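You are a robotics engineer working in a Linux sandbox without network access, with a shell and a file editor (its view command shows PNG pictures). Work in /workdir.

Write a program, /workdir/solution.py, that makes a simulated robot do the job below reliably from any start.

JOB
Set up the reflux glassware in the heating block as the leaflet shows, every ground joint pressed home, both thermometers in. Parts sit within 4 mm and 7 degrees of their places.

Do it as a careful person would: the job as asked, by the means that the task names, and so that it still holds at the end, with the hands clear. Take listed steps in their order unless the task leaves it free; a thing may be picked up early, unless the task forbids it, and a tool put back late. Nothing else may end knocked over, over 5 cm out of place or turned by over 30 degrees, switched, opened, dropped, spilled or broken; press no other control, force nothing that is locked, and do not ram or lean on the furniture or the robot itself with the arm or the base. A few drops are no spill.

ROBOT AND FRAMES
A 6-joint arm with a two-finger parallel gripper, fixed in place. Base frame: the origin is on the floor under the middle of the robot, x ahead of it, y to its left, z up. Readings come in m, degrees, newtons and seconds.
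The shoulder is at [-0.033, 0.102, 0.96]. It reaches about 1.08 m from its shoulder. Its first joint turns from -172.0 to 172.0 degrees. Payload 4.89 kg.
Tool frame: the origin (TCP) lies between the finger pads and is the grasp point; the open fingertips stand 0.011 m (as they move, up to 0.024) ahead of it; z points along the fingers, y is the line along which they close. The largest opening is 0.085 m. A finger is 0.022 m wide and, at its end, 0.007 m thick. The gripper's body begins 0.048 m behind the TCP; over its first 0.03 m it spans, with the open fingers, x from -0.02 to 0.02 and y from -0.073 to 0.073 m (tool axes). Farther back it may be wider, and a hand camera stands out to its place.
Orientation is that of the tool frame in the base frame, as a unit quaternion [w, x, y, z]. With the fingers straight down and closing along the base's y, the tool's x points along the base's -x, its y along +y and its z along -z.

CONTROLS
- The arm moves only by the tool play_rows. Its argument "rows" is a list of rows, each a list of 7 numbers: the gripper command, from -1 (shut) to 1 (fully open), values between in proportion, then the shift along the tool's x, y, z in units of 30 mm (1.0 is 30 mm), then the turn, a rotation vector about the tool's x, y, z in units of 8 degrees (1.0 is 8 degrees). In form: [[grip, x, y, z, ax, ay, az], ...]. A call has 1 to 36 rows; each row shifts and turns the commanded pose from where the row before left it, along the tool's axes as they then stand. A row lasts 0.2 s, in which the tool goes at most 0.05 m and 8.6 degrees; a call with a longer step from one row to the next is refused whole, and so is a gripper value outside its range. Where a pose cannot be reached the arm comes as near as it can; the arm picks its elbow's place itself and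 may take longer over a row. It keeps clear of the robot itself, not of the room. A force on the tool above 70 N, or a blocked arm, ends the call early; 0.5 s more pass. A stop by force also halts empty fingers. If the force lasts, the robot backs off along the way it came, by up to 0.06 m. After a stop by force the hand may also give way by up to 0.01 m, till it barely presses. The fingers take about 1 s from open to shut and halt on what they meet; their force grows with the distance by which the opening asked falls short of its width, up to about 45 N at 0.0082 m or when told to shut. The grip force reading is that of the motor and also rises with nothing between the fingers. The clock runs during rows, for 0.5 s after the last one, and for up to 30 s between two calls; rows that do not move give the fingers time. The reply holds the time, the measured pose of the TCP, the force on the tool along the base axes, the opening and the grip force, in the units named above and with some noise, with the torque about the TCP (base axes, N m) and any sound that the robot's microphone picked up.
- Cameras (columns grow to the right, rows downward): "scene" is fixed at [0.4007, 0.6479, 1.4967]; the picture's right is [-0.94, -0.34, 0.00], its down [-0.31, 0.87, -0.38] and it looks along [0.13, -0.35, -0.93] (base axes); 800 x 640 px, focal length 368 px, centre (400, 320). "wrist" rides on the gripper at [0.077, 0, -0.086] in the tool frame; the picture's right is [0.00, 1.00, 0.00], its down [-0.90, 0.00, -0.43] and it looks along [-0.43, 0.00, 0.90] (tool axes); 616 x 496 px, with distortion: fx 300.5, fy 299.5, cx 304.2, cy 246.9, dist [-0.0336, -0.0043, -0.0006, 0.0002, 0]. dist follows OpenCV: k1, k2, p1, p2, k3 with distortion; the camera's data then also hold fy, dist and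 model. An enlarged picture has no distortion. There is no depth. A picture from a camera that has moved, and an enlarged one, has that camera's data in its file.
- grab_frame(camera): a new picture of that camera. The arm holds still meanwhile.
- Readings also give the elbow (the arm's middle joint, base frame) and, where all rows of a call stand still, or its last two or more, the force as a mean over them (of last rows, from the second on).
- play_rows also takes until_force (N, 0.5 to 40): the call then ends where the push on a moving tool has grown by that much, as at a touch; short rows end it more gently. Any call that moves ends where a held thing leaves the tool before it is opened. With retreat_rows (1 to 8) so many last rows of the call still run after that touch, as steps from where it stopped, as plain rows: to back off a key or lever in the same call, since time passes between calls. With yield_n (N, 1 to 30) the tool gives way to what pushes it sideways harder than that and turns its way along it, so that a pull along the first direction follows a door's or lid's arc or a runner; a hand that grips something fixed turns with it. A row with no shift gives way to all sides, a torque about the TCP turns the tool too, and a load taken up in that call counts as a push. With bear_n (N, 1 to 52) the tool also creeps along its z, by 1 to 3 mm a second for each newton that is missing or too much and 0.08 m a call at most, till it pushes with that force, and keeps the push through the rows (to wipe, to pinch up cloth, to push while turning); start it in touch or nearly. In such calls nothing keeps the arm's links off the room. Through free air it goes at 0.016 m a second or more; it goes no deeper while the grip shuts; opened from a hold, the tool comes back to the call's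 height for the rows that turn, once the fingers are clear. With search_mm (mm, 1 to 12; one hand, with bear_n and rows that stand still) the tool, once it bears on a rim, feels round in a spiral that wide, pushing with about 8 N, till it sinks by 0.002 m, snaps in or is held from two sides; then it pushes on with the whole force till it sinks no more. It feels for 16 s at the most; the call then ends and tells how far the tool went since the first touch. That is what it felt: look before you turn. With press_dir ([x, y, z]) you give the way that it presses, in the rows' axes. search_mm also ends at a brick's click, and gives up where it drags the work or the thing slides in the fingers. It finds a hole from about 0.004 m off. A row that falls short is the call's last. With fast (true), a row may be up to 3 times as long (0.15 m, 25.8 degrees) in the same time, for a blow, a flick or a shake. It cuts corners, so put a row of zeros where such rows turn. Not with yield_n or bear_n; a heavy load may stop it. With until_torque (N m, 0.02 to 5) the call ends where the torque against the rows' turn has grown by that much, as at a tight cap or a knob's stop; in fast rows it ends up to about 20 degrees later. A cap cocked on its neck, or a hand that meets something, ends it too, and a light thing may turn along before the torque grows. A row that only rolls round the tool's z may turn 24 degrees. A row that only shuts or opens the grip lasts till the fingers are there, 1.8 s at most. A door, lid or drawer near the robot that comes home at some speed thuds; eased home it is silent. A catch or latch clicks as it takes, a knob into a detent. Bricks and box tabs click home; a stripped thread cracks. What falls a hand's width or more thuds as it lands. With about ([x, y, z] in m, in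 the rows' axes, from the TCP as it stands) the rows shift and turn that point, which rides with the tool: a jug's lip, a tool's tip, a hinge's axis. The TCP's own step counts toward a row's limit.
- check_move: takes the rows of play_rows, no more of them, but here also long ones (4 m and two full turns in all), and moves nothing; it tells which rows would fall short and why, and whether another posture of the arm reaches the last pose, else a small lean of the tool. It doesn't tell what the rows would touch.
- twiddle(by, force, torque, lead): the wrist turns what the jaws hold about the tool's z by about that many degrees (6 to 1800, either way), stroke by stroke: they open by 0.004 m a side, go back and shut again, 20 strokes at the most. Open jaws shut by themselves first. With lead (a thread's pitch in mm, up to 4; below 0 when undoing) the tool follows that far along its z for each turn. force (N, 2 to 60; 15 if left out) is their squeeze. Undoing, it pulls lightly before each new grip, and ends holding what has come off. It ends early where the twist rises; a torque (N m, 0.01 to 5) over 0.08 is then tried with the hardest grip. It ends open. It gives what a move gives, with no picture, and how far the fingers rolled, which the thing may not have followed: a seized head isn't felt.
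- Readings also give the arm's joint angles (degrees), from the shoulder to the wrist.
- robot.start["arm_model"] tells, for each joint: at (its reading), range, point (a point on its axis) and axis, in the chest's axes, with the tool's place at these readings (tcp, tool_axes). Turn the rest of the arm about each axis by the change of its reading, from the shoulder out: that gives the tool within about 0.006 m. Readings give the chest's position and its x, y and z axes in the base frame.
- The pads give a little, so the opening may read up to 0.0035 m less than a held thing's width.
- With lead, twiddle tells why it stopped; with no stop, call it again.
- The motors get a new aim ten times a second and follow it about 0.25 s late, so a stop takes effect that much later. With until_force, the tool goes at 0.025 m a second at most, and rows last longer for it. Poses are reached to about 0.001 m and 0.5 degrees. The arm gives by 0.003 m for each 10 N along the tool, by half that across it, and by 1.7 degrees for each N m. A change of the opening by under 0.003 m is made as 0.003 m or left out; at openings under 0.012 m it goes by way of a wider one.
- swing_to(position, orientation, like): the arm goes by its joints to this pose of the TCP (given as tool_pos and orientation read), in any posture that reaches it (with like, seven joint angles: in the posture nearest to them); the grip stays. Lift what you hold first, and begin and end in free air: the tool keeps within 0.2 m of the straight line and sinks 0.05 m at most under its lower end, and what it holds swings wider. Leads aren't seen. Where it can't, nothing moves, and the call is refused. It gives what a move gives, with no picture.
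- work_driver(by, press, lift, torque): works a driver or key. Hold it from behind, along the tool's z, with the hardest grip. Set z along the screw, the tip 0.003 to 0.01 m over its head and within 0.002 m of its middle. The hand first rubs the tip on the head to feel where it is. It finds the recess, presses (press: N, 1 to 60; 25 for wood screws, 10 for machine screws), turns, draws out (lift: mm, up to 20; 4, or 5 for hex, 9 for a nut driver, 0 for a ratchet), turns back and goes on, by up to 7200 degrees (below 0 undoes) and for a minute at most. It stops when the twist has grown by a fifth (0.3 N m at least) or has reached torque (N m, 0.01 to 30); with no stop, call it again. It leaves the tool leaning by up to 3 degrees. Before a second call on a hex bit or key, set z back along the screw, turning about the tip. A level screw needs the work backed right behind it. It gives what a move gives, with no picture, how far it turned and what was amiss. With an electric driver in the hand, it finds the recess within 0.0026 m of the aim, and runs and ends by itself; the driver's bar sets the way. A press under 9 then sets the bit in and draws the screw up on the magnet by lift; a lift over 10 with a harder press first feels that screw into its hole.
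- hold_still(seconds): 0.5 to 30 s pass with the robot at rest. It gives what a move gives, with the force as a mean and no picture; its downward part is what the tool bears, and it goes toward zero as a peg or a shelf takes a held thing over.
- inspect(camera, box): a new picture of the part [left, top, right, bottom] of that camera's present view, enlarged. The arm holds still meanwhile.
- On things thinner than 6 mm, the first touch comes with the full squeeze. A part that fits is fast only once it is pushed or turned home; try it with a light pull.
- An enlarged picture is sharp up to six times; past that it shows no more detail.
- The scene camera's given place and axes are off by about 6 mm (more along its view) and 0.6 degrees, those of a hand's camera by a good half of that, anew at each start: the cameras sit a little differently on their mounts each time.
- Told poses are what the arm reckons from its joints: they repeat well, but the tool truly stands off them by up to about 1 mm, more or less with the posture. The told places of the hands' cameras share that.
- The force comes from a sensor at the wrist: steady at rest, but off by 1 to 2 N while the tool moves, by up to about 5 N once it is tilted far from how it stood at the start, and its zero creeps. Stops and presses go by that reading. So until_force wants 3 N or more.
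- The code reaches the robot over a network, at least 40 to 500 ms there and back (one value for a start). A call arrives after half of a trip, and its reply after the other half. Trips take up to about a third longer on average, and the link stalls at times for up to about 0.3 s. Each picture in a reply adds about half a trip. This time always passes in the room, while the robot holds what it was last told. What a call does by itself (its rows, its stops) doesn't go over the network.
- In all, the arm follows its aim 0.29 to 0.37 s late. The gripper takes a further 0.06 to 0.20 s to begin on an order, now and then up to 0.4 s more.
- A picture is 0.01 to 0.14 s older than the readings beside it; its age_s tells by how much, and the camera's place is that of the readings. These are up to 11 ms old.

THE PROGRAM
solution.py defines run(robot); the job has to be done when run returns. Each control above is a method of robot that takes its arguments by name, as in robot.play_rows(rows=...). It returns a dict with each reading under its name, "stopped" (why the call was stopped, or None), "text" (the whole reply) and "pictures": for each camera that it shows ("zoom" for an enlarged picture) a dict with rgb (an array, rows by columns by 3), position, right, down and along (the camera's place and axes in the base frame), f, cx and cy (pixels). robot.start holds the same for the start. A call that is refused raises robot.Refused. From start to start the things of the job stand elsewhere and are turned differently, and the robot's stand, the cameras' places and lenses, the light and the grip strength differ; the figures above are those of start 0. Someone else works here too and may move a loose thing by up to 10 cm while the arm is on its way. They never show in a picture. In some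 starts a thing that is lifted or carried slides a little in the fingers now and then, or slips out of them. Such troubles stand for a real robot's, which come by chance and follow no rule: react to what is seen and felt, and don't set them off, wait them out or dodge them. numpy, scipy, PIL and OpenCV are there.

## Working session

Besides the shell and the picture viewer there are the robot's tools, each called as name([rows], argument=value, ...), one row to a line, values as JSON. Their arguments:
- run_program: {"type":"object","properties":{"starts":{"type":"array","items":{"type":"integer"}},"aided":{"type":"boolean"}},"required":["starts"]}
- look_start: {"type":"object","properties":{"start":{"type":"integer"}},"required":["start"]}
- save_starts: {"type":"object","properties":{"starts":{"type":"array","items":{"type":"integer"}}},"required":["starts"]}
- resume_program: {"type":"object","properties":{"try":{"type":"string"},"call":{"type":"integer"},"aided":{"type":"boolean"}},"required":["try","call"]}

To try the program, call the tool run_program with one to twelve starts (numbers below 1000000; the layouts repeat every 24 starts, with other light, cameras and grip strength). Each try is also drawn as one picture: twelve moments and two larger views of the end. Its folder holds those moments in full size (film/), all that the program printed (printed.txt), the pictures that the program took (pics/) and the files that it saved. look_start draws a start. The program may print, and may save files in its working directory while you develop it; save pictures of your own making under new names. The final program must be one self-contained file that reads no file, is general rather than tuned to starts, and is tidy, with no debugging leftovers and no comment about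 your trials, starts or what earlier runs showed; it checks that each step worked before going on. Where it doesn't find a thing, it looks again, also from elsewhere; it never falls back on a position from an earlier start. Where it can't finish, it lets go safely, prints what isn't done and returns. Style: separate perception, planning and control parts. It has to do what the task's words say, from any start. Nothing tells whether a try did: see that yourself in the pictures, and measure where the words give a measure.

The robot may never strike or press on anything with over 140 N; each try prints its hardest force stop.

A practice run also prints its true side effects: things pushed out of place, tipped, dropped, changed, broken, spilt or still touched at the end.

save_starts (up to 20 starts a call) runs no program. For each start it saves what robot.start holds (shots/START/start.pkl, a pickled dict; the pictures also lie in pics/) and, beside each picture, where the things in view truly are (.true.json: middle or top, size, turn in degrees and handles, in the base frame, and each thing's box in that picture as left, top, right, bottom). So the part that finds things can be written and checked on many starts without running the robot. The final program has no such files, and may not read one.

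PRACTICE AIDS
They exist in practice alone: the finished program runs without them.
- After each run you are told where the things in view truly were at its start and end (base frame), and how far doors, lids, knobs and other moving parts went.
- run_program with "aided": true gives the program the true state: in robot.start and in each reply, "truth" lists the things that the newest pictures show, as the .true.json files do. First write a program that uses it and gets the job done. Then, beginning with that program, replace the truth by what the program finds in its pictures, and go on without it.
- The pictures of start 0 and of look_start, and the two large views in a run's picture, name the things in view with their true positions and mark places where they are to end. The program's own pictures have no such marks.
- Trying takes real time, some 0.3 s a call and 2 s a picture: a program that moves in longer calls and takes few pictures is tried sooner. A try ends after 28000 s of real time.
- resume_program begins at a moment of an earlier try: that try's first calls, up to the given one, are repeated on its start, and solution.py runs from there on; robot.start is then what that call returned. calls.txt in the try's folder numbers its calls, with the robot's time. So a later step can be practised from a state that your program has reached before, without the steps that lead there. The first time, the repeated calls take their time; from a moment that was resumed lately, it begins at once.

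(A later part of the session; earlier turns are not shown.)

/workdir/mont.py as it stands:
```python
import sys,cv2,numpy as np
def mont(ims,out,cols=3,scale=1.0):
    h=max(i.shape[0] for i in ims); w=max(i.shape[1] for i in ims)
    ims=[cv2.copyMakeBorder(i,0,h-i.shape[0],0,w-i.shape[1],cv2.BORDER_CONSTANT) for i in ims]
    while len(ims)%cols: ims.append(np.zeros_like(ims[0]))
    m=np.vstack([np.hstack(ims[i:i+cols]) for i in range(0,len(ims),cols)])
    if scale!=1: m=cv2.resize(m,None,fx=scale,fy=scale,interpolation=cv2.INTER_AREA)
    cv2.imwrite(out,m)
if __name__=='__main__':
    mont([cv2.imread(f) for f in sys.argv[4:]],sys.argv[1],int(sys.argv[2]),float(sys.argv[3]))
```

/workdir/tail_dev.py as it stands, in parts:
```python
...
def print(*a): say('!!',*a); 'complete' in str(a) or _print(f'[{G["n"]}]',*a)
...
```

```bash
cd /workdir && cat src/f_control.py; sed -n 1,300p src/g_job.py
```

```text
# ======================================================================================
# Control
# ======================================================================================

class Setback(Exception):
    """A step did not work out."""


class Hand:
    """Moves the tool, works the fingers and takes the pictures."""

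    def __init__(self, robot):
        self.robot = robot
        self.command = 1.0
        self.mount = IDENTITY                         # the camera's true place in its told frame
        self.offsets = []                             # from the tool's readings to the camera's
        self.offset = np.zeros(3)
        self.sounds = ''
        self.read(robot.start)
        self.aim = self.pose                          # the commanded pose, from which rows count
        self.agree_with(robot.start['pictures']['wrist'])

    def read(self, reply):
        w, x, y, z = reply['orientation']
        self.pose = Pose(Rotation.from_quat([x, y, z, w]).as_matrix(), reply['tool_pos'] + self.offset)
        self.opening = float(reply['gripper_width'])
        self.force = np.array(reply.get('mean force', reply['ft_force']), float)
        self.stopped = reply['stopped']
        self.sounds += str(reply.get('heard') or '')

    def agree_with(self, picture):
        """Keeps the tool's readings in the frame in which the hand camera's places are told."""
        self.offsets.append(picture['position'] - self.pose.to_world(CAMERA.p) + self.offset)
        change = np.median(self.offsets, 0) - self.offset
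        self.offset, self.pose, self.aim = self.offset + change, self.pose.shifted(change), self.aim.shifted(change)

    def call(self, control, **arguments):
        try:
            return getattr(self.robot, control)(**arguments)
        except self.robot.Refused as refusal:
            raise Setback(f'the robot refused a call: {refusal}') from refusal

    def play(self, poses, **options):
        """One call with a row to each pose."""
        rows = []
        for last, pose in zip([self.aim] + poses, poses):
            step = last.inverse() @ pose
            rows.append([self.command, *(step.p / 0.03), *(turn_vector(step.R) / (8 * DEG))])
        begun = self.aim
        self.read(self.call('play_rows', rows=[[float(value) for value in row] for row in rows], **options))
        self.aim = poses[-1]
        miss = self.pose.p - self.aim.p
        twist = turn_vector(self.pose.R @ self.aim.R.T)
        way = self.aim.p - begun.p
        if self.stopped and 'until_force' in options and np.linalg.norm(twist) < 2 * DEG and way.any():
            self.aim = self.aim.shifted(unit(way) * (miss @ unit(way)))
        elif self.stopped or 'bear_n' in options or 'yield_n' in options or np.linalg.norm(miss) > 4 * MM:
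            self.aim = self.pose
        elif np.linalg.norm(way) > 0.02 and not options:
            self.aim = Pose(turn(0.4 * twist) @ self.aim.R, self.aim.p + 0.4 * miss)

    def follow(self, path, pace=0.04, **options):
        """Goes along the poses, starting and ending gently, at most that far a row. False if stopped."""
        path = [self.aim] + list(path)
        turns = [turn_vector(b.R @ a.R.T) for a, b in zip(path, path[1:])]
        effort = [max(np.linalg.norm(b.p - a.p) / pace, np.linalg.norm(w) / (180 * DEG * pace), 1e-6)
                  for a, b, w in zip(path, path[1:], turns)]
        marks = np.r_[0, np.cumsum(effort)]
        count = int(marks[-1]) + 3
        speed = np.minimum(1, np.minimum(np.arange(1, count + 1), np.arange(count, 0, -1)) / 2)
        poses = []
        for mark in np.cumsum(speed) / speed.sum() * marks[-1]:
            i = min(np.searchsorted(marks, mark) - 1, len(effort) - 1)
            t = (mark - marks[i]) / effort[i]
            poses.append(Pose(turn(t * turns[i]) @ path[i].R, path[i].p + t * (path[i + 1].p - path[i].p)))
        poses.append(poses[-1])
        for first in range(0, len(poses), 36):
            self.play(poses[first:first + 36], **options)
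            if self.stopped:
                return False
        return True

    def still(self, rows=2, **options):
        self.play([self.aim] * rows, **options)

    def open_to(self, opening):
        self.command = float(np.clip(2 * opening / FULL_OPENING - 1, -1, 1))
        self.still(1)

    def picture(self, point, radius, balls):
        """An enlarged view of what lies within that radius of the point. The balls ride on the tool and block its sight."""
        camera = self.pose @ CAMERA @ self.mount
        v = camera.to_local(point)
        lens = self.robot.start['pictures']['wrist']
        size = np.array(lens['rgb'].shape[1::-1])
        half = np.clip(lens['f'] * radius / v[2], 42, size[1] / 2 - 1) * size / size[1]
        middle = np.clip([lens['cx'], lens['cy']] + lens['f'] * v[:2] / v[2], half, size - half)
        box = [int(value) for value in (*(middle - half), *(middle + half))]
        picture = self.call('inspect', camera='wrist', box=box)['pictures']['zoom']
        self.agree_with(picture)
        return View(picture, self.mount, placed(balls, (CAMERA @ self.mount).inverse()))


@dataclass
class Load:
    """The part in the fingers."""
    name: str
    width: float
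    gripped: Pose      # in the tool frame, when the fingers shut
    pose: Pose         # the same, as last seen


class Mover:
    """Carries out guarded motions, and knows what the hand holds."""
    ASLANT = (72, 90, 7)       # how a part is let down that is held from its end

    def __init__(self, hand, planner):
        self.hand, self.planner, self.bench = hand, planner, planner.bench
        self.load = None
        self.lost = {}         # name: where a part was last known to be

    def balls(self, spare=0.0):
        """Balls in the tool frame that fill the hand and what it holds."""
        balls = hand_balls(min(self.hand.opening + spare, FULL_OPENING))
        if self.load is None:
            return balls
        return np.vstack([balls, placed(part_balls(self.load.name), self.load.pose)])

    def check_load(self):
        if self.load is not None and (self.hand.stopped or self.hand.opening < self.load.width - 3 * MM):
            self.hand.still(5)
            if self.hand.opening < 1.5 * MM:
                name, pose = self.load.name, self.hand.pose @ self.load.pose
                self.lost[name], self.load = pose.to_world(PARTS[name].middle), None
                raise Setback('it slipped out of the fingers')

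    def move(self, path, pace=0.04, **options):
        """False if a touch ended the motion."""
        free = self.hand.follow(path, pace, **options)
        self.check_load()
        return free

    def go(self, goal):
        """Takes the tool through free air to that pose."""
        path = self.planner.route(self.hand.aim, goal, self.balls(2 * MM))
        if path is None:
            self.move([self.planner.way_out(self.hand.aim, self.balls())], 0.01, until_force=6)
            raise Setback('there is no free way for the arm')
        if not self.move(path):
            raise Setback('the arm was stopped on its way')

    def settle(self, goal, point):
        """Comes down to the goal so that this point of the tool is true. All joints move, lest one stick."""
        hand, aim = self.hand, goal
        outward = level(heading_of(goal.p) + 45 * DEG)
        for _ in range(4):
            hand.play([aim.shifted(UP * 0.012 + outward * 0.005)] * 2 + [aim.shifted(UP * 0.008)] * 2 + [aim] * 2)
            self.check_load()
            miss = (goal.to_world(point) - hand.pose.to_world(point)) * [1, 1, 0]
            if np.linalg.norm(miss) < 0.45 * MM:
                break
            aim = aim.shifted(0.6 * miss)

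    def approach(self, grasp):
        """Brings the open fingers to where the way in begins."""
        self.hand.open_to(grasp.opening)
        self.go(grasp.tool.shifted(grasp.entry))

    def close_on(self, grasp):
        """Goes in round the part and grips it. Gives the pose of the tool before the fingers shut."""
        hand, start = self.hand, self.hand.aim
        trouble = 'the fingers met something on their way in'
        if self.move([start.shifted(grasp.tool.p - hand.pose.p)], 0.01, until_force=5) \
                or np.linalg.norm(hand.pose.p - grasp.tool.p) < 3 * MM:
            tool = hand.pose
            hand.open_to(0)
            if abs(hand.opening - grasp.width + 0.5 * MM) < 2.5 * MM:
                return tool
            hand.open_to(grasp.opening)
            trouble = 'the fingers did not close on it squarely'
        self.planner.shunned.append(grasp.tool)
        self.move([start], 0.02)
        raise Setback(trouble)

    def lift(self, name, grasp):
        """Grips a loose part and lifts it clear."""
        pose = self.bench.things[name]
        held = self.close_on(grasp).inverse() @ pose
        pinch = held.to_world([0, 0, -held.p @ held.axis]) if name != 'head' else np.zeros(3)
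        held = held.turned(np.cross(held.axis, held.axis * [1, 0, 1]), pinch).shifted(-pinch * [0, 1, 0])
        self.load = Load(name, grasp.width, held, held)
        self.lost.pop(name, None)
        del self.bench.things[name]
        start = self.hand.aim
        if not self.move([start.shifted(lift_off(name, pose))], 0.01, until_force=12):
            self.move([start], 0.005, until_force=6)
            self.bench.things[name] = pose
            self.planner.shunned.append(grasp.tool)
            self.let_go(grasp.opening)
            raise Setback('it caught on something as it was lifted')

    def let_go(self, opening):
        """Opens the fingers and draws the hand back."""
        self.load = None
        self.hand.open_to(opening)
        self.move([self.planner.way_out(self.hand.aim, hand_balls(opening))], 0.015)

    def lay(self, places):
        """Rests the held part in the first of these places that can be reached."""
        name, opening = self.load.name, self.load.width + 10 * MM
        tool = next(filter(None, (self.planner.laying(name, self.load.pose, opening, place) for place in places)), None)
        if tool is None:
            raise Setback('there is no free place to lay it')
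        self.go(tool.shifted(UP * 0.035))
        if self.move([tool.shifted(UP * 0.012)], 0.015, until_force=4):
            self.move([tool.shifted(-UP * 0.006)], 0.002, until_force=3)
        self.bench.things[name] = self.hand.pose @ self.load.pose
        self.let_go(opening)

    def put_down(self):
        """Frees the hand of whatever it holds."""
        if self.load is not None:
            name = self.load.name
            self.lay(place for rests in (PARTS[name].rests, [self.ASLANT]) for place in self.planner.free_places(name, rests))

    def push(self, way, force, travel):
        """Pushes that way till the force is reached or the travel is used up. True if a joint snapped home."""
        self.hand.sounds = ''
        self.move([self.hand.aim.shifted(way * travel)], 0.002, until_force=force)
        return 'snap' in self.hand.sounds

    def press_from_above(self, name):
        """Presses with the shut fingers on a mounted part, or on the topmost one that it carries."""
        while self.bench.riders(name):
            name = self.bench.riders(name)[0]
        tool = self.planner.pressing(name)
        if tool is None:
            raise Setback('its top is out of reach')
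        self.hand.open_to(0)
        self.go(tool.shifted(UP * 0.04))
        if not self.move([tool.shifted(-UP * 0.005)], 0.004, until_force=4):
            if not self.push(-UP, 25, 0.016) and PARTS[name].ground:
                self.push(-UP, 35, 0.02)
        self.move([tool.shifted(UP * 0.04)], 0.015)

    def turn_stack(self, angle):
        """Turns the glassware in the block by as much of the angle as one grip allows. False if there is no grip."""
        bench = self.bench
        handles = [name for name in reversed(bench.mounted) if PARTS[name].ground]
        plan = next(filter(None, (self.planner.turning(name, angle) for name in handles)), None)
        if plan is None:
            return False
        grasp, path = plan
        self.approach(grasp)
        self.close_on(grasp)
        self.move(path, 0.01)
        bench.place_stack(path[-1] @ grasp.tool.inverse() @ bench.things['vial'])
        self.let_go(grasp.opening)
        return True


# ======================================================================================
# The job
# ======================================================================================

class Scout:
    """Takes the camera round and keeps what is known of the bench up to date."""

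    def __init__(self, mover):
        self.mover, self.hand, self.planner, self.bench = mover, mover.hand, mover.planner, mover.bench
        self.overviews = 0
        self.surveyed = False      # whether the last survey still holds

    def picture(self, point, radius):
        return self.hand.picture(point, radius, self.mover.balls())

    def look(self, point, radius, distance, slant, unlike=(), subject=(), heading=None):
        """A view of the point, from another side than the earlier views."""
        pose = self.planner.viewpoint(self.hand.aim, point, distance, slant * DEG, hand_balls(FULL_OPENING),
                                      [point - view.camera.p for view in unlike], subject, heading)
        if pose is None:
            raise Setback('the camera cannot be brought there')
        self.mover.go(pose)
        if self.hand.command < 1:
            self.hand.open_to(FULL_OPENING)
        return self.picture(point, radius)

    @contextmanager
    def wary_of(self, name):
        """Meanwhile the arm keeps above the room that things not yet found may take up."""
        self.bench.things[name] = self.bench.frame
        try:
            yield
        finally:
            del self.bench.things[name]

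    # ---- the whole bench

    def overview(self):
        """Views of the whole bench from high above, from other places each time."""
        shift = 0.03 * np.array([np.sin(2.1 * self.overviews), np.sin(1.3 * self.overviews), 0])
        slant = 10 + 12 * (self.overviews % 3)
        self.overviews += 1
        tiles = [(0.11, y, 0) for y in (0.45, 0.15, -0.15, -0.45)] + [(0.37, y, 0) for y in (-0.45, -0.15, 0.15, 0.45)]
        with self.wary_of('unseen furniture'):
            return [self.look(self.bench.frame.to_world(tile + shift), 0.17, 0.44, slant) for tile in tiles]

    def cells(self, step, margin):
        """Points on the bench top, as far as the arm reaches."""
        half = BENCH_WIDTH / 2 - margin
        return grid(self.bench.frame, np.arange(margin, 0.52, step), np.arange(-half, half, step))

    def survey(self):
        """Finds the furniture and the loose parts, and how the camera sits on the hand."""
        bench = self.bench
        for _ in range(3):
            views = self.overview()
            furniture = find_all_furniture(views, bench.frame)
            if len(furniture) == 4:
                break
        if 'block' not in furniture:
            raise Setback('the heating block was not found')
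        bench.place_block(furniture['block'])
        bench.things = {name: bench.things[name] for name in bench.mounted} | furniture
        bench.frame = find_bench(views, bench.frame, furniture)
        self.note_racked(views)
        with self.wary_of('unseen parts'):
            self.calibrate()
        for view in views:
            view.camera = view.told @ self.hand.mount
        for name in set(furniture) - {'block'}:
            pose = upright([*furniture[name].p[:2], bench.height], heading_of(furniture[name].R[:, 0]))
            bench.things[name] = fit_level(views, SHAPES[name], pose, (5, 3, 2, 1.5))
        self.note_racked(views)
        leads = self.search([name for name in PARTS if name not in bench.things], views)
        bench.things.update({name: pose for name, (_, pose) in assign(leads, 0.035).items()})
        self.surveyed = True

    def note_racked(self, views):
        for name, (rack, _) in RACKS.items():
            if rack in self.bench.things and name not in self.bench.mounted:
                self.bench.things[name] = find_in_rack(views, name, self.bench.things[rack])[1]

    def search(self, names, views):
        """Looks closer wherever the views show something unknown. Gives likely poses for each of these parts."""
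        known = dict(self.bench.things)
        spots = unknown_spots(views, self.cells(0.009, 0.025), known) if names else []
        with self.wary_of('unseen parts'):
            close = [self.look(point, 0.105, 0.28, 8) for point in sorted(spots, key=heading_of)]
        leads = {name: find_on_bench(close, name, self.cells(0.003, 0.005), known) for name in names if close}
        return {name: found for name, found in leads.items() if found}

    def calibrate(self):
        bench, block = self.bench, self.bench.things['block']
        top, views = block.to_world(UP * 0.03), []
        for turned, distance, slant in ((180, 0.24, 40), (120, 0.3, 5), (60, 0.24, 35), (0, 0.24, 15), (-60, 0.3, 40), (-120, 0.24, 20)):
            views.append(self.look(top, 0.085, distance, slant, subject=('block', *bench.mounted),
                                   heading=heading_of(block.p) + turned * DEG))
        mount, block = calibrate(views, SHAPES['block'], block)
        if min(support([view], SHAPES['block'], block) for view in views) < 0.4:
            raise Setback('the views of the heating block do not agree')
        self.hand.mount = mount
        bench.place_block(block)
        bench.frame = bench.frame.shifted(UP * (block.p[2] - bench.height))

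    # ---- one loose part

    def examine(self, name, point):
        """The exact pose of a loose part whose middle is near the point; None if it is not there."""
        part, bench = PARTS[name], self.bench
        radius = part.length / 2 + 0.02
        views = [self.look(point, radius + 0.02, 0.22, 15, subject=(name,))]
        others = {other: pose for other, pose in bench.things.items() if other != name}
        found = find_on_bench(views, name, patch_of_cells(point, bench.height, 0.024, 0.002), others, by_colour=False)
        if not found or found[0][0] < 0.6:
            return None
        bench.things[name] = found[0][1]
        views.append(self.look(found[0][1].to_world(part.middle), radius, 0.2, 45, views, (name,)))
        score, pose = max((refine(views, name, option, bench.height) for rival, option in found if rival > 0.8 * found[0][0]),
                          key=lambda entry: entry[0])
        return pose if score > 0.62 else None

    def examine_rack(self, name):
        """The exact pose of a part that stands in its rack; None if it is not there."""
        part, pose, views = PARTS[name], self.bench.things[name], []
        point = pose.to_world(UP * 0.62 * part.length)
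        for _ in range(2):
            views.append(self.look(point, 0.55 * part.length, 0.25, 55, views, (name,)))
        holes = patch_of_cells(pose.p, self.bench.height, 0.012, 0.002)
        _, pose = scan(views, in_rack(name), [upright(UP * RACKS[name][1])], holes, MM, 3 * MM)[0]
        score, pose = refine(views, name, pose, self.bench.height)
        return pose if score > 0.62 else None

    def sightings(self, name):
        """Looks for a part in ever wider circles; gives its pose or None after each look."""
        part, bench = PARTS[name], self.bench
        pose, last = bench.things.get(name), self.mover.lost.get(name)
        if pose is not None:
            last = pose.to_world(part.middle)
            yield self.examine_rack(name) if racked(name, pose) else self.examine(name, last)
        near = []
        for wide in (True,) if last is None else (False, False, True):
            bench.things.pop(name, None)
```

```bash
cd /workdir && sed -n 300,568p src/g_job.py; cat tail_dev.py; cat rp.py; cat st.py
```

```text
            bench.things.pop(name, None)
            if not wide:
                with self.wary_of('unseen parts'):
                    near.append(self.look(np.r_[last[:2], bench.height], 0.17, 0.42, 10 + 10 * len(near), near))
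            for score, lead in self.search([name], self.overview() if wide else near[-1:]).get(name, []):
                if score > 0.45:
                    yield self.examine(name, lead.to_world(part.middle))

    def locate(self, name):
        pose = next(filter(None, self.sightings(name)), None)
        if pose is None:
            self.bench.things.pop(name, None)
            self.surveyed = False
            raise Setback('it was not found')
        self.bench.things[name] = pose

    def still_there(self, name):
        """From where the hand is, checks that a loose part has not been moved."""
        part, pose = PARTS[name], self.bench.things[name]
        view = self.picture(pose.to_world(part.middle), part.length / 2 + 0.02)
        shape = in_rack(name) if racked(name, pose) else SHAPES[name]
        fitted = fit([view], shape, pose, [2 * MM, 2 * MM, 0, 0, 0, 2 * DEG], pivot=part.middle, reaches=(1.5, 1, 0.7, 0.5))
        moved = np.linalg.norm(fitted.to_world(part.grip) - pose.to_world(part.grip))
        return support([view], shape, fitted) > 0.45 * part.clear and moved < 2 * MM

    # ---- the set-up

    def check_assembly(self, names=(), earlier=()):
        """Measures the block and what stands in it, from two sides. Gives those views, and close ones of these parts."""
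        bench = self.bench
        block = bench.things['block']
        top = max([bench.things[name].to_world(UP * PARTS[name].length)[2] for name in bench.mounted] + [block.p[2] + 0.04])
        tall = top - block.p[2]
        point, views, close = block.p + UP * tall / 2, [], {name: [] for name in names}
        for _ in range(2):
            views.append(self.look(point, max(0.085, 0.62 * tall), max(0.25, 1.1 * tall), 55, [*earlier, *views],
                                   ('block', *bench.mounted)))
            for name in names:
                sunk, length = PARTS[name].depth * MM, PARTS[name].length
                close[name].append(self.picture(bench.things[name].to_world(UP * (sunk + length) / 2), (length - sunk) / 2 + 0.03))
        block = fit_level(views, SHAPES['block'], block, (4, 2.5, 1.5, 1, 0.7))
        if support(views, SHAPES['block'], block) < 0.4:
            self.surveyed = False
            raise Setback('the heating block is not where it was')
        bench.place_block(block)
        if 'vial' in bench.mounted:
            bench.place_stack(find_stack(sum(close.values(), views), bench.mounted, bench.things['vial'], 1 * DEG))
        return views, close

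    def check_seats(self, names):
        """Those of these parts that are not seen to be home, with how far they stand proud; infinitely far if not seen."""
        amiss, earlier = dict.fromkeys(names, np.inf), []
        for _ in range(3):
            views, close = self.check_assembly(list(amiss), earlier)
            earlier += views
            for name in close:
                score, proud = find_in_seat(close[name], name, self.bench.things[name])
                if score > 0.4:
                    amiss[name] = proud
            amiss = {name: proud for name, proud in amiss.items() if proud > 3.5 * MM}
            if not amiss:
                break
        return amiss

    def regard_load(self, doubt, touch):
        """Corrects the pose of the held part by what the camera shows of it."""
        load, hand = self.mover.load, self.hand
        part, pose, fingers = PARTS[load.name], hand.pose @ load.pose, hand_balls(hand.opening)
        views = [hand.picture(pose.to_world(part.middle * [1, 1, 0.9]), 0.6 * part.length + 0.01, fingers),
                 hand.picture(pose.p, 0.03, fingers)]
        load.pose = find_in_hand(views, load.name, views[0].told @ CAMERA.inverse(), load.gripped, doubt, touch)

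    def regard_carrier(self, name, touched):
        """From over a part's place, checks what it is to go into, and follows how that gave way to a touch."""
        bench = self.bench
        mouth = bench.seat(name).to_world(UP * PARTS[name].depth * MM)
        if PARTS[name].carrier == 'block':
            shape, known, place = SHAPES['block'], bench.things['block'], bench.place_block
            views = [self.picture(known.to_world(UP * 0.038), 0.085)]
            found = fit_level(views, shape, known, (4, 2.5, 1.5, 1, 0.7))
        else:
            shape, known, place = stack_shape(bench.mounted), bench.things['vial'], bench.place_stack
            views = [self.picture(mouth - UP * 0.04, 0.08)]
            found = find_stack(views, bench.mounted, known, 0.2 * DEG)
        before, after = support(views, shape, known), support(views, shape, found)
        self.report(name, before, after, found.to_world(known.to_local(mouth)) - mouth)
        if after < 0.15:
            raise Setback('what it goes into is not where it was')
        if shape is SHAPES['block'] or after > before + (0.02 if touched else 0.15):
            place(found)

    def report(self, *a):
        pass


class Job:
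    """Works through the leaflet, and after a setback goes on from wherever the job stands."""
    SETBACKS = 15

    def __init__(self, robot):
        self.hand = Hand(robot)
        self.bench = Bench(upright(UP * BENCH_HEIGHT + 0.55 * level(BENCH_HEADING), BENCH_HEADING))
        self.planner = Planner(Arm(robot.start), self.bench)
        self.mover = Mover(self.hand, self.planner)
        self.scout = Scout(self.mover)
        self.unchecked = []    # mounted parts not yet seen in their places
        self.unpressed = []    # mounted parts not yet known to be pressed home

    def take(self, name):
        """Gets the part into the hand in a way in which it can be mounted."""
        for _ in range(3):
            self.scout.locate(name)
            pose = self.bench.things[name]
            cost, grasp = self.planner.grasp_to_mount(name, pose) or (np.inf, None)
            detour = self.planner.relaying(name, pose, min(cost - 2, 6)) if cost > 4.5 else None
            if detour is not None:
                grasp = detour[0]
            if grasp is None:
                raise Setback('it cannot be gripped as it lies')
            self.mover.approach(grasp)
            if not self.scout.still_there(name):
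                raise Setback('it has been moved')
            self.mover.lift(name, grasp)
            if detour is None:
                return
            self.mover.lay([detour[1]])
        raise Setback('it does not stay as it is laid')

    def insert(self, name):
        """Lowers the held part into its place, feeling for the mouth. Gives its pose there."""
        mover, hand, load = self.mover, self.hand, self.mover.load
        depth = PARTS[name].depth * MM
        heading = self.planner.mounting(name, load.pose, load.width + 10 * MM)
        if heading is None:
            raise Setback('its place is out of reach')
        heading = heading[1]

        def tool_at(rise):
            seat = self.bench.seat(name, heading)
            return seat.shifted(seat.axis * rise) @ load.pose.inverse()
        mover.go(tool_at(depth + HOVER))
        touch, missed = None, []
        for doubt in (0.002, 0.02, 0.2, 0.002, 0.002):
            self.scout.regard_carrier(name, bool(missed))
            self.scout.regard_load(doubt, touch)
            seat = self.bench.seat(name, heading)
            mouth = seat.to_world(UP * depth)
            offset = next_aim([((tool @ load.pose).p - mouth)[:2] for tool in missed], np.cross(UP, hand.pose.R[:, 1])[:2])
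            above = tool_at(depth + 0.005).shifted([*offset, 0])
            mover.move([above.shifted(UP * 0.012)], 0.01)
            mover.settle(above, load.pose.p)
            begun = hand.aim
            free = mover.move([begun.shifted(-seat.axis * 0.012)], 0.0015, until_force=4) and \
                mover.move([begun.shifted(-seat.axis * (depth + 0.015))], 0.003, until_force=4)
            if not free and (mouth - (hand.pose @ load.pose).p) @ seat.axis > 0.008:
                return seat
            normal = seat.axis @ hand.pose.R
            touch = normal, hand.pose.to_local(mouth) @ normal
            missed.append(hand.pose)
            mover.move([begun.shifted(seat.axis * 0.012)], 0.01)
        raise Setback('it does not go into its place')

    def note_mounted(self, name, seat, home):
        self.bench.put_in(name, seat)
        self.unchecked.append(name)
        if not home:
            self.unpressed.append(name)

    def mount(self, name):
        """One step of the leaflet."""
        self.take(name)
        seat = self.insert(name)
        self.note_mounted(name, seat, not PARTS[name].ground or self.mover.push(-seat.axis, 17, 0.011))
        self.mover.let_go(self.mover.load.width + 10 * MM)
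        self.secure()
        if name not in self.bench.mounted:
            raise Setback('it is not in its place')

    def confirm(self):
        """Looks at the unchecked parts. Those that are gone count as loose again; those that stand proud, as unpressed."""
        bench = self.bench
        amiss = self.scout.check_seats(self.unchecked)
        for name, proud in amiss.items():
            if proud == np.inf and name in bench.mounted:
                self.mover.lost[name] = bench.things[name].to_world(PARTS[name].middle)
                bench.take_out(name)
        self.unpressed = [name for name in bench.mounted if name in self.unpressed or name in amiss]
        self.unchecked = list(self.unpressed)

    def press_home(self):
        while self.unpressed:
            self.mover.press_from_above(self.unpressed[0])
            self.unpressed.pop(0)
        if self.unchecked and max(self.scout.check_seats(self.unchecked).values(), default=0) > 6 * MM:
            raise Setback('it does not go home')
        self.unchecked = []

    def align(self):
        """Turns the glassware in the block till the side neck points to the spare holes."""
        for _ in range(5):
            if abs(self.bench.askew()) < 2.5 * DEG or not self.mover.turn_stack(self.bench.askew()):
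                break
            self.scout.check_assembly()
        if abs(self.bench.askew()) > 5 * DEG:
            raise Setback('the side neck does not point to the spare holes')

    def secure(self):
        """Sees to it that what has been mounted is there, is pressed home and points the right way."""
        self.confirm()
        self.press_home()
        self.align()

    def regain(self):
        """Frees the hand, and finds out anew how things stand. A part that is missing may have dropped into its place."""
        bench = self.bench
        self.mover.put_down()
        if not self.scout.surveyed:
            self.scout.survey()
        for name in [name for name in PARTS if name not in bench.mounted][:1]:
            seat, last = bench.seat(name), self.mover.lost.get(name)
            if name not in bench.things and last is not None and np.linalg.norm((last - seat.p)[:2]) < 0.03:
                self.note_mounted(name, seat, not PARTS[name].ground)
        if bench.mounted:
            self.secure()

    def work(self):
        """True once the job is done."""
        in_a_row = 0
        for _ in range(self.SETBACKS):
            step = 'the bench'
            try:
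                self.regain()
                for name in PARTS:
                    if name not in self.bench.mounted:
                        step = f'the {PARTS[name].title}'
                        self.mount(name)
                        in_a_row = 0
                step, self.unchecked = 'the finished set-up', list(PARTS)
                self.secure()
                if len(self.bench.mounted) < len(PARTS):
                    raise Setback('a part is missing')
                return True
            except Setback as setback:
                print(f'Setback with {step}: {setback}.')
                in_a_row += 1
                if in_a_row % 3 == 0:
                    self.scout.surveyed = False
        return False

    def withdraw(self):
        """Leaves the hand empty, open and well clear of the things."""
        try:
            self.mover.put_down()
            self.scout.look(self.bench.frame.to_world([0.1, 0, 0]), 0.17, 0.55, 10)
        except Setback as setback:
            print(f'Setback while drawing back: {setback}.')

    def undone(self):
        """What is left to do, in words."""
        left = [f'the {PARTS[name].title} is not mounted' for name in PARTS if name not in self.bench.mounted]
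        left += [f'the {PARTS[name].title} is not known to be home' for name in dict.fromkeys(self.unchecked + self.unpressed)]
        return left + ['the side neck does not point to the spare holes'] * bool(abs(self.bench.askew()) > 5 * DEG)


def run(robot):
    job = Job(robot)
    done = job.work()
    job.withdraw()
    print('The reflux set-up is complete.' if done else 'Not done: ' + '; '.join(job.undone()) + '.')

# ---------------- development tail
import pickle, time, sys, traceback
np.set_printoptions(linewidth=220, suppress=True, precision=1)
NAMES={'vial':'reaction vial','dial':'dial thermometer','head':'two-necked head','adapter':'thermometer adapter','stem':'stem thermometer','condenser':'air condenser','tube':'drying tube','block':'heating block'}
PICS=[]; CALLS=[]; G={'job':None,'t0':time.process_time(),'clock':0,'n':0,'truth':{}}
def pack(o):
    if isinstance(o,View): return ('View',o.index,pack(o.told.inverse()@o.camera))
    if isinstance(o,Pose): return ('Pose',o.R,o.p)
    if isinstance(o,dict): return {k:pack(v) for k,v in o.items()}
    if isinstance(o,list): return [pack(v) for v in o]
    if isinstance(o,tuple): return tuple(pack(v) for v in o)
    if isinstance(o,(Shape,Group)): return 'shape'
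    return o
_print=print; VERB=open('verbose.txt','w')
def say(*a): _print(f'[{G["n"]:3d} p{len(PICS):<3d}]',*a,file=VERB,flush=True)
def print(*a): say('!!',*a); 'complete' in str(a) or _print(f'[{G["n"]}]',*a)
def err(name,pose):
    t=G['truth'].get(NAMES[name])
    if t is None or pose is None: return ''
    mid=PARTS[name].middle if name in PARTS else UP*0.019
    return f"err {(pose.to_world(mid)-G['job'].hand.offset-t['centre'])/MM} tilt {angle_between(pose.axis,UP)/DEG:.1f}/{t['tilt']}"+(f" yaw {heading_of(pose.R[:,0])/DEG:.1f}/{t['yaw']}" if name in('head','block') else '')
class Spy:
    def __init__(s,r): s.r=r; s.start=r.start; s.Refused=r.Refused
    def __getattr__(s,k):
        def call(**a):
            r=getattr(s.r,k)(**a); G['n']+=1; G['clock']=r.get('clock',G['clock'])
            if k=='inspect':
                PICS.append((r['pictures']['zoom'],r.get('truth'),G['job'].hand.offset)); G['truth'].update({t['name']:t for t in r.get('truth') or []})
            if r.get('heard'): (say if r['heard']=='snap' else print)('   heard',r['heard']); G['snaps']=G.get('snaps',0)+str(r['heard']).count('snap')
            if r.get('stopped') and 'until_force' not in a: print('   STOPPED',r['stopped'][:80])
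            return r
        return call
_vi=View.__init__
def _vinit(s,p,m,f): _vi(s,p,m,f); s.index=len(PICS)-1; p['fingers']=f
View.__init__=_vinit
def spy(name,show):
    f=globals()[name]
    def g(*a,**k):
        t=time.process_time(); r=f(*a,**k); CALLS.append((name,pack(a),pack(k),pack(r)))
        txt=show(a,r)
        if txt: say('  ',name,txt,f'{time.process_time()-t:.1f}s')
        return r
    globals()[name]=g
spy('find_all_furniture',lambda a,r:str(list(r)))
spy('find_on_bench',lambda a,r:f'{a[1]} '+' '.join(f'{s:.2f}' for s,_ in r)+(' '+err(a[1],r[0][1]) if r else ''))
spy('unknown_spots',lambda a,r:str(len(r)))
spy('refine',lambda a,r:f'{a[1]} {r[0]:.2f} '+err(a[1],r[1]))
spy('calibrate',lambda a,r:f'{r[0].p/MM} {turn_vector(r[0].R)/DEG} z {r[1].p[2]:.4f} '+err('block',r[1])+' '+' '.join(f'{support([v],a[1],r[1]):.2f}' for v in a[0]))
spy('find_in_hand',lambda a,r:f'{a[1]} d {(r.p-a[3].p)@a[3].R/MM} {np.cross(a[3].axis,r.axis)/DEG} prior '+err(a[1],a[2]@a[3])+' post '+err(a[1],a[2]@r))
spy('find_stack',lambda a,r:f'lean {r.axis[:2]/DEG} yaw {wrap(heading_of(r.R[:,0])-heading_of(G["job"].bench.things["block"].R[:,0]))/DEG:.1f} '+' '.join(n+' '+err(n,r@p) for n,p in list(stack_of(a[1]).items())[-1:]))
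spy('find_in_seat',lambda a,r:f'{a[1]} {r[0]:.2f} proud {r[1]/MM:.1f} '+err(a[1],a[2]))
def spym(cls,name,show):
    f=getattr(cls,name)
    def g(*a,**k):
        t=time.process_time(); r=f(*a,**k); txt=show(a,k,r)
        if txt: say('  ',name,txt,f'{time.process_time()-t:.1f}s')
        return r
    setattr(cls,name,g)
spym(Planner,'grasp_to_mount',lambda a,k,r:f'{a[1]} '+('None' if r is None else f'cost {r[0]:.1f} lean {angle_between(r[1].part.axis,[0,0,-1])/DEG:.0f} open {(r[1].opening-r[1].width)/MM:.0f}'))
spym(Planner,'relaying',lambda a,k,r:f'{a[1]} '+('None' if r is None else f'cost {r[0].cost:.1f} to {r[1].p/MM}'))
spym(Scout,'still_there',lambda a,k,r:None if r else 'NO')
spym(Scout,'report',lambda a,k,r:f'{a[1]} {a[2]:.2f} {a[3]:.2f} {a[4]/MM}')
spym(Mover,'turn_stack',lambda a,k,r:f'{a[1]/DEG:.1f} {r}')
spym(Mover,'press_from_above',lambda a,k,r:a[1])
spym(Bench,'place_block',lambda a,k,r:err('block',a[1]))
def _mv(a,k,r):
    m=a[0]; h=m.hand
    if 'until_force' in k and not r:
        s=''
        if m.load is not None and PARTS[m.load.name].carrier in m.bench.things:
            s=f'to seat {((h.pose@m.load.pose).p-m.bench.seat(m.load.name).p)/MM}'
        return f'touch({k["until_force"]}) {s} F {h.force} w {h.opening/MM:.1f}'
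spym(Mover,'move',_mv)
spym(Mover,'close_on',lambda a,k,r:f'{(r.p-a[1].tool.p)/MM} w {a[0].hand.opening/MM:.1f} F {a[0].hand.force}')
_m=Job.mount
def _mount(s,name): say('==',name,f'clock {G["clock"]:.0f} cpu {time.process_time()-G["t0"]:.0f}'); CALLS.append(('bench',pack(dict(s.bench.things)),pack(s.bench.frame),name)); return _m(s,name)
Job.mount=_mount
_ji=Job.__init__
def _jinit(s,r): G['job']=s; _ji(s,r)
Job.__init__=_jinit
_run=run
def run(robot):
    try: _run(Spy(robot))
    except Exception: print(traceback.format_exc()[-900:])
    finally:
        for p,_,_ in PICS: p['rgb']=cv2.imencode('.png',p['rgb'],[cv2.IMWRITE_PNG_COMPRESSION,1])[1]
        pickle.dump((PICS,CALLS),open('log.pkl','wb'))
        print('snaps',G.get('snaps',0),'END mounted',len(G['job'].bench.mounted),f'clock {G["clock"]:.0f} cpu {time.process_time()-G["t0"]:.0f}')
# absent-seat scores
_cs=Scout.check_assembly
def _ca(s,names=(),earlier=()):
    nxt=[n for n in PARTS if n not in s.bench.mounted][:1]
    if not ABSENT or not nxt or not names: return _cs(s,names,earlier)
    n=nxt[0]; old=s.bench.things.get(n); P=s.picture; extra=[]; seen=[]
    def pic(point,radius):
        v=P(point,radius)
        if not any(np.allclose(v.told.p,p,atol=2e-3) for p in seen):
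            seen.append(v.told.p); part=PARTS[n]
            extra.append(P(s.bench.seat(n).to_world(UP*(part.depth*MM+part.length)/2),(part.length-part.depth*MM)/2+0.03))
        return v
    s.picture=pic
    try: r=_cs(s,names,earlier)
    finally: del s.picture
    say('ABSENT next:'); find_in_seat(extra,n,s.bench.seat(n))
    return r
Scout.check_assembly=_ca
ABSENT=False
import glob,pickle,sys,time
for f in sorted(glob.glob('src/*.py')): exec(open(f).read())
from mont import mont
np.set_printoptions(linewidth=200,suppress=True,precision=2)
NAMES={'vial':'reaction vial','dial':'dial thermometer','head':'two-necked head','adapter':'thermometer adapter','stem':'stem thermometer','condenser':'air condenser','tube':'drying tube','block':'heating block'}
class Log:
    def __init__(s,run):
        s.dir=sorted(glob.glob(f'runs/{run}*'))[-1] if not run.startswith('runs') else run
        s.pics,s.calls=pickle.load(open(s.dir+'/log.pkl','rb')); s.v={}
    def view(s,i,mount=IDENTITY):
        if i not in s.v:
            p=dict(s.pics[i][0]); p['rgb']=cv2.imdecode(p['rgb'],1); s.v[i]=View(p,mount,p.get('fingers',np.zeros((0,4)))); s.v[i].index=i
        s.v[i].camera=s.v[i].told@mount
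        return s.v[i]
    def truth(s,i,name): return next((t for t in s.pics[i][1] or [] if t['name']==NAMES.get(name,name)),None)
    def un(s,o):
        if isinstance(o,tuple) and o and isinstance(o[0],str) and o[0]=='View': return s.view(o[1],s.un(o[2]))
        if isinstance(o,tuple) and o and isinstance(o[0],str) and o[0]=='Pose': return Pose(o[1],o[2])
        if isinstance(o,dict): return {k:s.un(v) for k,v in o.items()}
        if isinstance(o,list): return [s.un(v) for v in o]
        if isinstance(o,tuple): return tuple(s.un(v) for v in o)
        return o
    def each(s,name):
        for c in s.calls:
            if c[0]==name: yield s.un(c[1:])
    def planner(s,name):
        th,fr,_=[c for c in s.each('bench') if c[2]==name][-1]
        return Planner(Arm(pickle.load(open('shots/3/start.pkl','rb'))),Bench(fr,th,list(PARTS)[:list(PARTS).index(name)]))
def overlay(view,items,zoom=1,gamma=1):
    im=cv2.resize((255*(view.rgb[...,::-1]/255.)**gamma).astype(np.uint8),None,fx=zoom,fy=zoom,interpolation=cv2.INTER_CUBIC)
    for k,(shape,pose) in enumerate(items):
        _,px,_=view.contour(SHAPES[shape] if isinstance(shape,str) else shape,pose,1.5*MM)
        for u,v in (px+.5)*zoom-.5:
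            if abs(u)<5000 and abs(v)<5000: cv2.circle(im,(int(u*16),int(v*16)),12,[(255,0,255),(0,255,0),(0,200,255)][k%3],-1,cv2.LINE_AA,4)
    return im
def sheet(out,ims,cols,scale=1):
    h=max(i.shape[0] for i in ims); w=max(i.shape[1] for i in ims); rows=-(-len(ims)//cols)
    S=np.zeros((rows*h,cols*w,3),np.uint8)
    for k,i in enumerate(ims): S[k//cols*h:k//cols*h+i.shape[0],k%cols*w:k%cols*w+i.shape[1]]=i
    cv2.imwrite(out,cv2.resize(S,None,fx=scale,fy=scale,interpolation=cv2.INTER_AREA))
import sys,glob,re,collections,numpy as np
R=collections.defaultdict(list); tries=[]
for pat in sys.argv[1:]:
  for f in sorted(glob.glob(f'runs/{pat}*/verbose.txt')):
    ab=False; t=collections.Counter()
    for l in open(f):
        w=l[10:].split()
        if not w: continue
        if w[0]==']': w=w[1:]
        if w[0]=='ABSENT': ab=True
        if w[0]=='find_in_seat': R['absent' if ab else 'seat',w[1]].append(float(w[2])); ab or R['proud',w[1]].append(float(w[4])); ab=False
        if w[0]=='report':
            R['carrier',w[1]].append(float(w[2])); R['gain',w[1]].append(float(w[3])-float(w[2])); R['shift',w[1]].append(np.linalg.norm(np.array(re.search(r'\[([^\[]*)\] \S+$',l).group(1).split(),float)))
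        if w[0]=='find_in_hand': t[w[1]]+=1
        if w[0] in('turn_stack','press_from_above'): t[w[0]+w[1]]+=2
    print(f.split('/')[1],{k:v for k,v in t.items() if v>1})
for k in sorted(R): v=np.sort(R[k]); print(k,len(v),np.round(v if len(v)<9 else np.r_[v[:3],np.median(v),v[-3:]],2))
```

```bash
cd /workdir && free -m; nproc; df -h . | tail -1; ls runs | tail -20; du -sh runs; cat runs/024_start49/verbose.txt | head -90
```

```text
               total        used        free      shared  buff/cache   available
Mem:            3984         351        3412          13         448        3632
Swap:              0           0           0
2
/dev/vda        252G  4.8G   77G   6% /
022_start8
022_start9
023_start10
023_start24
023_start25
023_start26
023_start27
023_start5
024_start28
024_start29
024_start30
024_start31
024_start32
024_start33
024_start34
024_start35
024_start48
024_start49
024_start50
024_start51
3.4G	runs
[ 16 p8  ]    find_all_furniture ['leaflet', 'block', 'low rack', 'high rack'] 25.2s
[ 16 p8  ]    place_block err [-1.1  1.5  0.3] tilt 0.0/0 yaw -136.3/-136.0 0.0s
[ 29 p14 ]    calibrate [-1.2  5.7  3.7] [ 0.2 -0.   0.1] z 0.7393 err [ 2.1 -0.8  0.1] tilt 0.0/0 yaw -136.4/-136.0 0.96 0.97 0.97 0.97 0.98 0.96 1.2s
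[ 29 p14 ]    place_block err [ 2.1 -0.8  0.1] tilt 0.0/0 yaw -136.4/-136.0 0.0s
[ 29 p14 ]    unknown_spots 14 0.2s
[ 57 p28 ]    find_on_bench vial 1.15 0.79 0.77 0.72 err [ 0.7  0.1 -0.4] tilt 0.0/0 12.7s
[ 57 p28 ]    find_on_bench dial 1.25 0.97 0.73 0.72 err [-0.2 -0.6 -0.4] tilt 77.0/77 21.5s
[ 57 p28 ]    find_on_bench head 1.27 0.80 0.76 0.72 err [-0.1 -0.6  0.1] tilt 90.0/90 yaw 148.9/149.0 29.8s
[ 57 p28 ]    find_on_bench adapter 1.13 0.68 0.57 0.50 err [ 0.  -0.4 -0.3] tilt 90.0/90 3.0s
[ 57 p28 ]    find_on_bench tube 1.08 0.94 0.70 0.66 err [-0.4  0.2  0.1] tilt 90.0/90 9.8s
[ 57 p28 ] == vial clock 236 cpu 150
[ 59 p29 ]    find_on_bench vial 1.09 0.74 0.37 0.36 err [ 0.4  0.1 -0.4] tilt 0.0/0 0.3s
[ 61 p30 ]    refine vial 1.06 err [ 0.5  0.2 -0.4] tilt 0.0/0 0.1s
[ 61 p30 ]    grasp_to_mount vial cost 0.0 lean 0 open 14 3.8s
[ 66 p31 ]    close_on [ 0.2 -0.4  0.1] w 27.6 F [0.2 0.  1. ] 0.0s
[ 69 p32 ]    report vial 0.92 0.93 [-0.1 -0.5  0. ] 0.0s
[ 69 p32 ]    place_block err [ 0.4 -0.8 -0.4] tilt 0.0/0 yaw -136.3/-136.0 0.0s
[ 71 p34 ]    find_in_hand vial d [-0.1 -0.5  0.2] [ 0.2 -0.   0. ] prior err [ 0.4 -1.4 -1.3] tilt 0.2/0 post err [-0.  -1.1 -1.1] tilt 0.4/0 0.8s
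[ 75 p34 ]    move touch(4) to seat [-0.3  0.9 28.6] F [ 0.2  2.  -0. ] w 27.6 0.0s
[ 77 p35 ]    report vial 0.94 0.94 [-0.1  0.1  0. ] 0.0s
[ 77 p35 ]    place_block err [ 0.3 -0.5 -0.3] tilt 0.0/0 yaw -136.3/-136.0 0.0s
[ 79 p37 ]    find_in_hand vial d [-0.1 -0.2  1.2] [ 0.2 -0.1  0. ] prior err [-0.3 -1.3 -1. ] tilt 0.3/0 post err [-0.4 -1.2  0.2] tilt 0.2/0 0.8s
[ 84 p37 ]    move touch(4) to seat [ 0.1  0.5 29.4] F [-1.1  1.7  0.1] w 27.6 0.0s
[ 86 p38 ]    report vial 0.92 0.93 [ 0.2 -0.   0. ] 0.0s
[ 86 p38 ]    place_block err [ 0.3 -0.3 -0.2] tilt 0.0/0 yaw -136.3/-136.0 0.0s
[ 88 p40 ]    find_in_hand vial d [-0.1 -0.3  1.5] [ 0.2 -0.2  0. ] prior err [ 0.3 -1.  -1. ] tilt 0.3/0 post err [ 0.2 -0.9  0.5] tilt 0.0/0 0.8s
[ 92 p40 ]    move touch(4) to seat [-0.2 -0.2 30. ] F [0.2 0.5 0.3] w 27.6 0.0s
[ 94 p41 ]    report vial 0.93 0.93 [-0.   0.1  0. ] 0.0s
[ 94 p41 ]    place_block err [ 0.3 -0.  -0.1] tilt 0.0/0 yaw -136.3/-136.0 0.0s
[ 96 p43 ]    find_in_hand vial d [-0.1 -0.2  0.9] [ 0.2 -0.   0. ] prior err [-0.3 -0.4 -0.6] tilt 0.3/0 post err [-0.5 -0.3  0.3] tilt 0.2/0 0.7s
[101 p43 ]    move touch(4) to seat [ 1.5 -1.  30.6] F [0.6 0.6 0.6] w 27.6 0.0s
[103 p44 ]    report vial 0.92 0.92 [-0.1 -0.2  0. ] 0.0s
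[103 p44 ]    place_block err [ 0.2 -0.1  0.1] tilt 0.0/0 yaw -136.3/-136.0 0.0s
[105 p46 ]    find_in_hand vial d [-0.1 -0.5  0.2] [ 0.2 -0.   0. ] prior err [-0.2 -1.  -0.9] tilt 0.3/0 post err [-0.5 -0.7 -0.7] tilt 0.2/0 0.7s
[109 p46 ]    move touch(4) to seat [-0.1 -0.6 28.7] F [0.5 1.9 1.6] w 27.6 0.0s
[110 p46 ] !! Setback with the reaction vial: it does not go into its place.
[114 p46 ]    move touch(3) to seat [-316.  220.   -8.] F [0.1 0.4 0.7] w 27.6 0.0s
[116 p46 ] == vial clock 411 cpu 162
[119 p47 ]    find_on_bench vial 1.08 0.75 0.35 0.31 err [-0.9  0.2  0.2] tilt 0.0/0 0.4s
[121 p48 ]    refine vial 1.01 err [-0.8  0.3  0.2] tilt 0.0/0 0.2s
[121 p48 ]    grasp_to_mount vial cost 0.0 lean 0 open 14 4.8s
[126 p49 ]    close_on [-0.  -0.5  0.1] w 27.6 F [0.1 0.3 1. ] 0.0s
[129 p50 ]    report vial 0.94 0.94 [ 0.1 -0.   0. ] 0.0s
[129 p50 ]    place_block err [0.2 0.1 0.2] tilt 0.0/0 yaw -136.3/-136.0 0.0s
[131 p52 ]    find_in_hand vial d [ 0.4 -0.3  0.1] [-0.  -0.3  0. ] prior err [-0.3 -0.4  0.3] tilt 0.3/0 post err [-0.6 -0.5  0.4] tilt 0.3/0 0.8s
[135 p52 ]    move touch(4) to seat [-0.3  0.2 26.5] F [ 0.2 -0.1  0.6] w 27.6 0.0s
[137 p53 ]    report vial 0.95 0.95 [ 0.1  0.4 -0. ] 0.0s
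[137 p53 ]    place_block err [0.2 0.4 0.3] tilt 0.0/0 yaw -136.3/-136.0 0.0s
[139 p55 ]    find_in_hand vial d [ 0.3 -0.4  2.7] [-0.  -1.8  0. ] prior err [-0.3  0.3  0.4] tilt 0.5/0 post err [0.4 0.1 3.1] tilt 1.4/0 0.8s
[144 p55 ]    move touch(4) to seat [ 0.6 -0.3 31.4] F [-0.4 -0.4  0.4] w 27.6 0.0s
[146 p56 ]    report vial 0.94 0.95 [-0.2 -0.4 -0. ] 0.0s
[146 p56 ]    place_block err [ 0.  -0.1  0.3] tilt 0.0/0 yaw -136.3/-136.0 0.0s
[148 p58 ]    find_in_hand vial d [ 0.3 -0.4  0.7] [ 0.  -0.6 -0. ] prior err [-0.1  0.1  0.1] tilt 1.8/2 post err [-0.3  0.1  0.8] tilt 1.2/2 0.8s
[153 p58 ]    move touch(4) to seat [-0.4 -0.1  0.9] F [ 0.3 -0.3  0.5] w 27.6 0.0s
[162 p62 ]    place_block err [0.1 0.9 0.5] tilt 0.0/0 yaw -136.3/-136.0 0.0s
[162 p62 ]    find_stack lean [ 0.1 -0.4] yaw -0.0 vial err [-0.4  0.6  0.7] tilt 0.4/0 0.5s
[162 p62 ]    find_in_seat vial 1.03 proud 0.0 err [-0.4  0.6  0.7] tilt 0.4/0 0.1s
[162 p62 ] == dial clock 542 cpu 176
[164 p63 ]    find_on_bench dial 1.23 0.83 0.45 0.44 err [-0.6  0.2  0.5] tilt 77.0/77 0.6s
[166 p64 ]    refine dial 1.12 err [-0.5  0.2  0.5] tilt 77.0/77 0.2s
[166 p64 ]    grasp_to_mount dial cost 2.0 lean 47 open 14 1.4s
[171 p65 ]    close_on [-0.2  0.   0.1] w 31.6 F [1.  0.2 0.9] 0.0s
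[174 p66 ]    report dial 0.66 0.67 [-0.4 -0.2  0. ] 0.0s
[174 p66 ]    place_block err [-0.3  0.7  0.5] tilt 0.0/0 yaw -136.3/-136.0 0.0s
[176 p68 ]    find_in_hand dial d [-0.3 -1.   0.6] [ 0.1 -0.2 -0.1] prior err [-1.6 -0.3  0.6] tilt 0.1/0 post err [-0.9  0.1  1.2] tilt 0.3/0 1.2s
[183 p68 ]    move touch(4) to seat [ 0.2 -0.7  1.1] F [ 3.5 -0.7  0.6] w 31.6 0.0s
[192 p72 ]    place_block err [-0.   0.1  0.5] tilt 0.0/0 yaw -136.3/-136.0 0.0s
[192 p72 ]    find_stack lean [-0.3  0.3] yaw -0.0 vial err [-0.6 -0.1  0.8] tilt 0.4/0 0.5s
[192 p72 ]    find_in_seat dial 1.08 proud 0.4 err [ 0.7 -0.7  0.5] tilt 0.0/1 0.1s
[192 p72 ] == head clock 633 cpu 185
[194 p73 ]    find_on_bench head 1.35 0.49 0.48 0.35 err [-0.9 -0.1  1. ] tilt 90.0/90 yaw 148.8/149.0 0.9s
[196 p74 ]    refine head 1.38 err [-0.9 -0.1  1. ] tilt 90.0/90 yaw 148.7/149.0 0.2s
[196 p74 ]    grasp_to_mount head None 0.7s
[196 p74 ]    grasp_to_mount head cost 1.7 lean 45 open 14 0.8s
[196 p74 ]    relaying head cost 2.3 to [774.8 263.6 748.8] 3.0s
[201 p75 ]    close_on [-0.2  0.5 -0.1] w 19.5 F [ 0.3 -0.3 -0.1] 0.0s
[206 p75 ]    move touch(3) to seat [ 169.2 -199.8  -58.5] F [ 0.3  0.7 -0. ] w 19.5 0.0s
[211 p76 ]    find_on_bench head 1.18 0.50 0.40 0.36 err [ 0.2 -0.1  1. ] tilt 90.0/90 yaw -69.6/-70.0 0.9s
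[213 p77 ]    refine head 1.23 err [0.1 0.1 0.9] tilt 90.0/90 yaw -69.4/-70.0 0.3s
[213 p77 ]    grasp_to_mount head cost 1.2 lean 38 open 14 0.7s
[218 p78 ]    close_on [-0.5 -0.3  0.4] w 19.2 F [1.4 0.1 1. ] 0.0s
[222 p79 ]    find_stack lean [0.  0.2] yaw -0.0 vial err [ 0.1 -0.   0.8] tilt 0.2/0 0.1s
[222 p79 ]    report head 0.69 0.74 [ 0.9 -0.  -0. ] 0.0s
[224 p81 ]    find_in_hand head d [ 0.9 -1.1  1.4] [-0.8 -0.4  0.6] prior err [ 1.7 -1.3 -0.9] tilt 0.3/1 yaw -136.2/-136.0 post err [ 1.  -0.8  0.8] tilt 1.1/1 yaw -136.4/-136.0 2.2s
[230 p81 ]    move touch(4) to seat [0.  0.4 2.4] F [ 1.1 -0.1  0.8] w 19.2 0.0s
[231 p81 ]    heard snap
[232 p81 ]    move touch(17) to seat [0.2 0.4 1.4] F [ 1.7  0.  -0.1] w 19.2 0.0s
[241 p85 ]    place_block err [0.6 0.8 0.5] tilt 0.0/0 yaw -136.2/-136.0 0.0s
[241 p85 ]    find_stack lean [-0.3 -0.2] yaw 0.0 head err [0.1 0.6 1. ] tilt 0.3/0 yaw -136.2/-136.0 1.9s
[241 p85 ]    find_in_seat head 1.50 proud 0.1 err [0.1 0.6 1. ] tilt 0.3/0 yaw -136.2/-136.0 0.1s
```

```bash
cd /workdir && ls runs/024_start29 runs/024_start31 2>&1 | head -30; cat runs/024_start29/verbose.txt; cat runs/024_start29/printed.txt | tail; tail -5 runs/024_start29/calls.txt | cut -c1-200
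```

```text
runs/024_start29:
calls.txt
film
film.png
pics
printed.txt
solution.py
verbose.txt

runs/024_start31:
pics
printed.txt
solution.py
verbose.txt
[ 16 p8  ]    find_all_furniture ['leaflet', 'block', 'low rack', 'high rack'] 17.4s
[ 16 p8  ]    place_block err [-0.9  1.7  0. ] tilt 0.0/0 yaw 37.3/37.0 0.0s
25 68.3 s play_rows
26 70.3 s play_rows
27 70.4 s inspect
28 74.0 s play_rows
29 74.1 s inspect
```

```bash
cd /workdir && sed -n 70,80p runs/024_start49/calls.txt | cut -c1-200; cat > solution.py <<'E'
import numpy as np
from scipy.spatial.transform import Rotation
np.set_printoptions(precision=4,suppress=True)
def run(robot):
    s=robot.start
    print(s['text'][:600])
    w,x,y,z=s['orientation']; R=Rotation.from_quat([x,y,z,w]).as_matrix()
    d=(R.T@[0,0,-1]).tolist()
    r=robot.play_rows(rows=[[-1,0,0,0,0,0,0]]*3,bear_n=6,search_mm=3,press_dir=d)
    print(r['text'][:900]); print(np.array(r['tool_pos'])-s['tool_pos'])
    r=robot.play_rows(rows=[[-1,0,0,0,0,0,0]]*3)
    print(r['text'][:500]); print(np.array(r['tool_pos'])-s['tool_pos'])
E
```

```text
70 309.1 s inspect
71 309.6 s inspect
72 314.3 s play_rows
73 316.6 s play_rows
74 319.5 s play_rows
75 321.7 s play_rows
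76 323.9 s play_rows
77 324.3 s inspect
78 325.3 s inspect
79 325.9 s inspect
80 330.4 s play_rows
```

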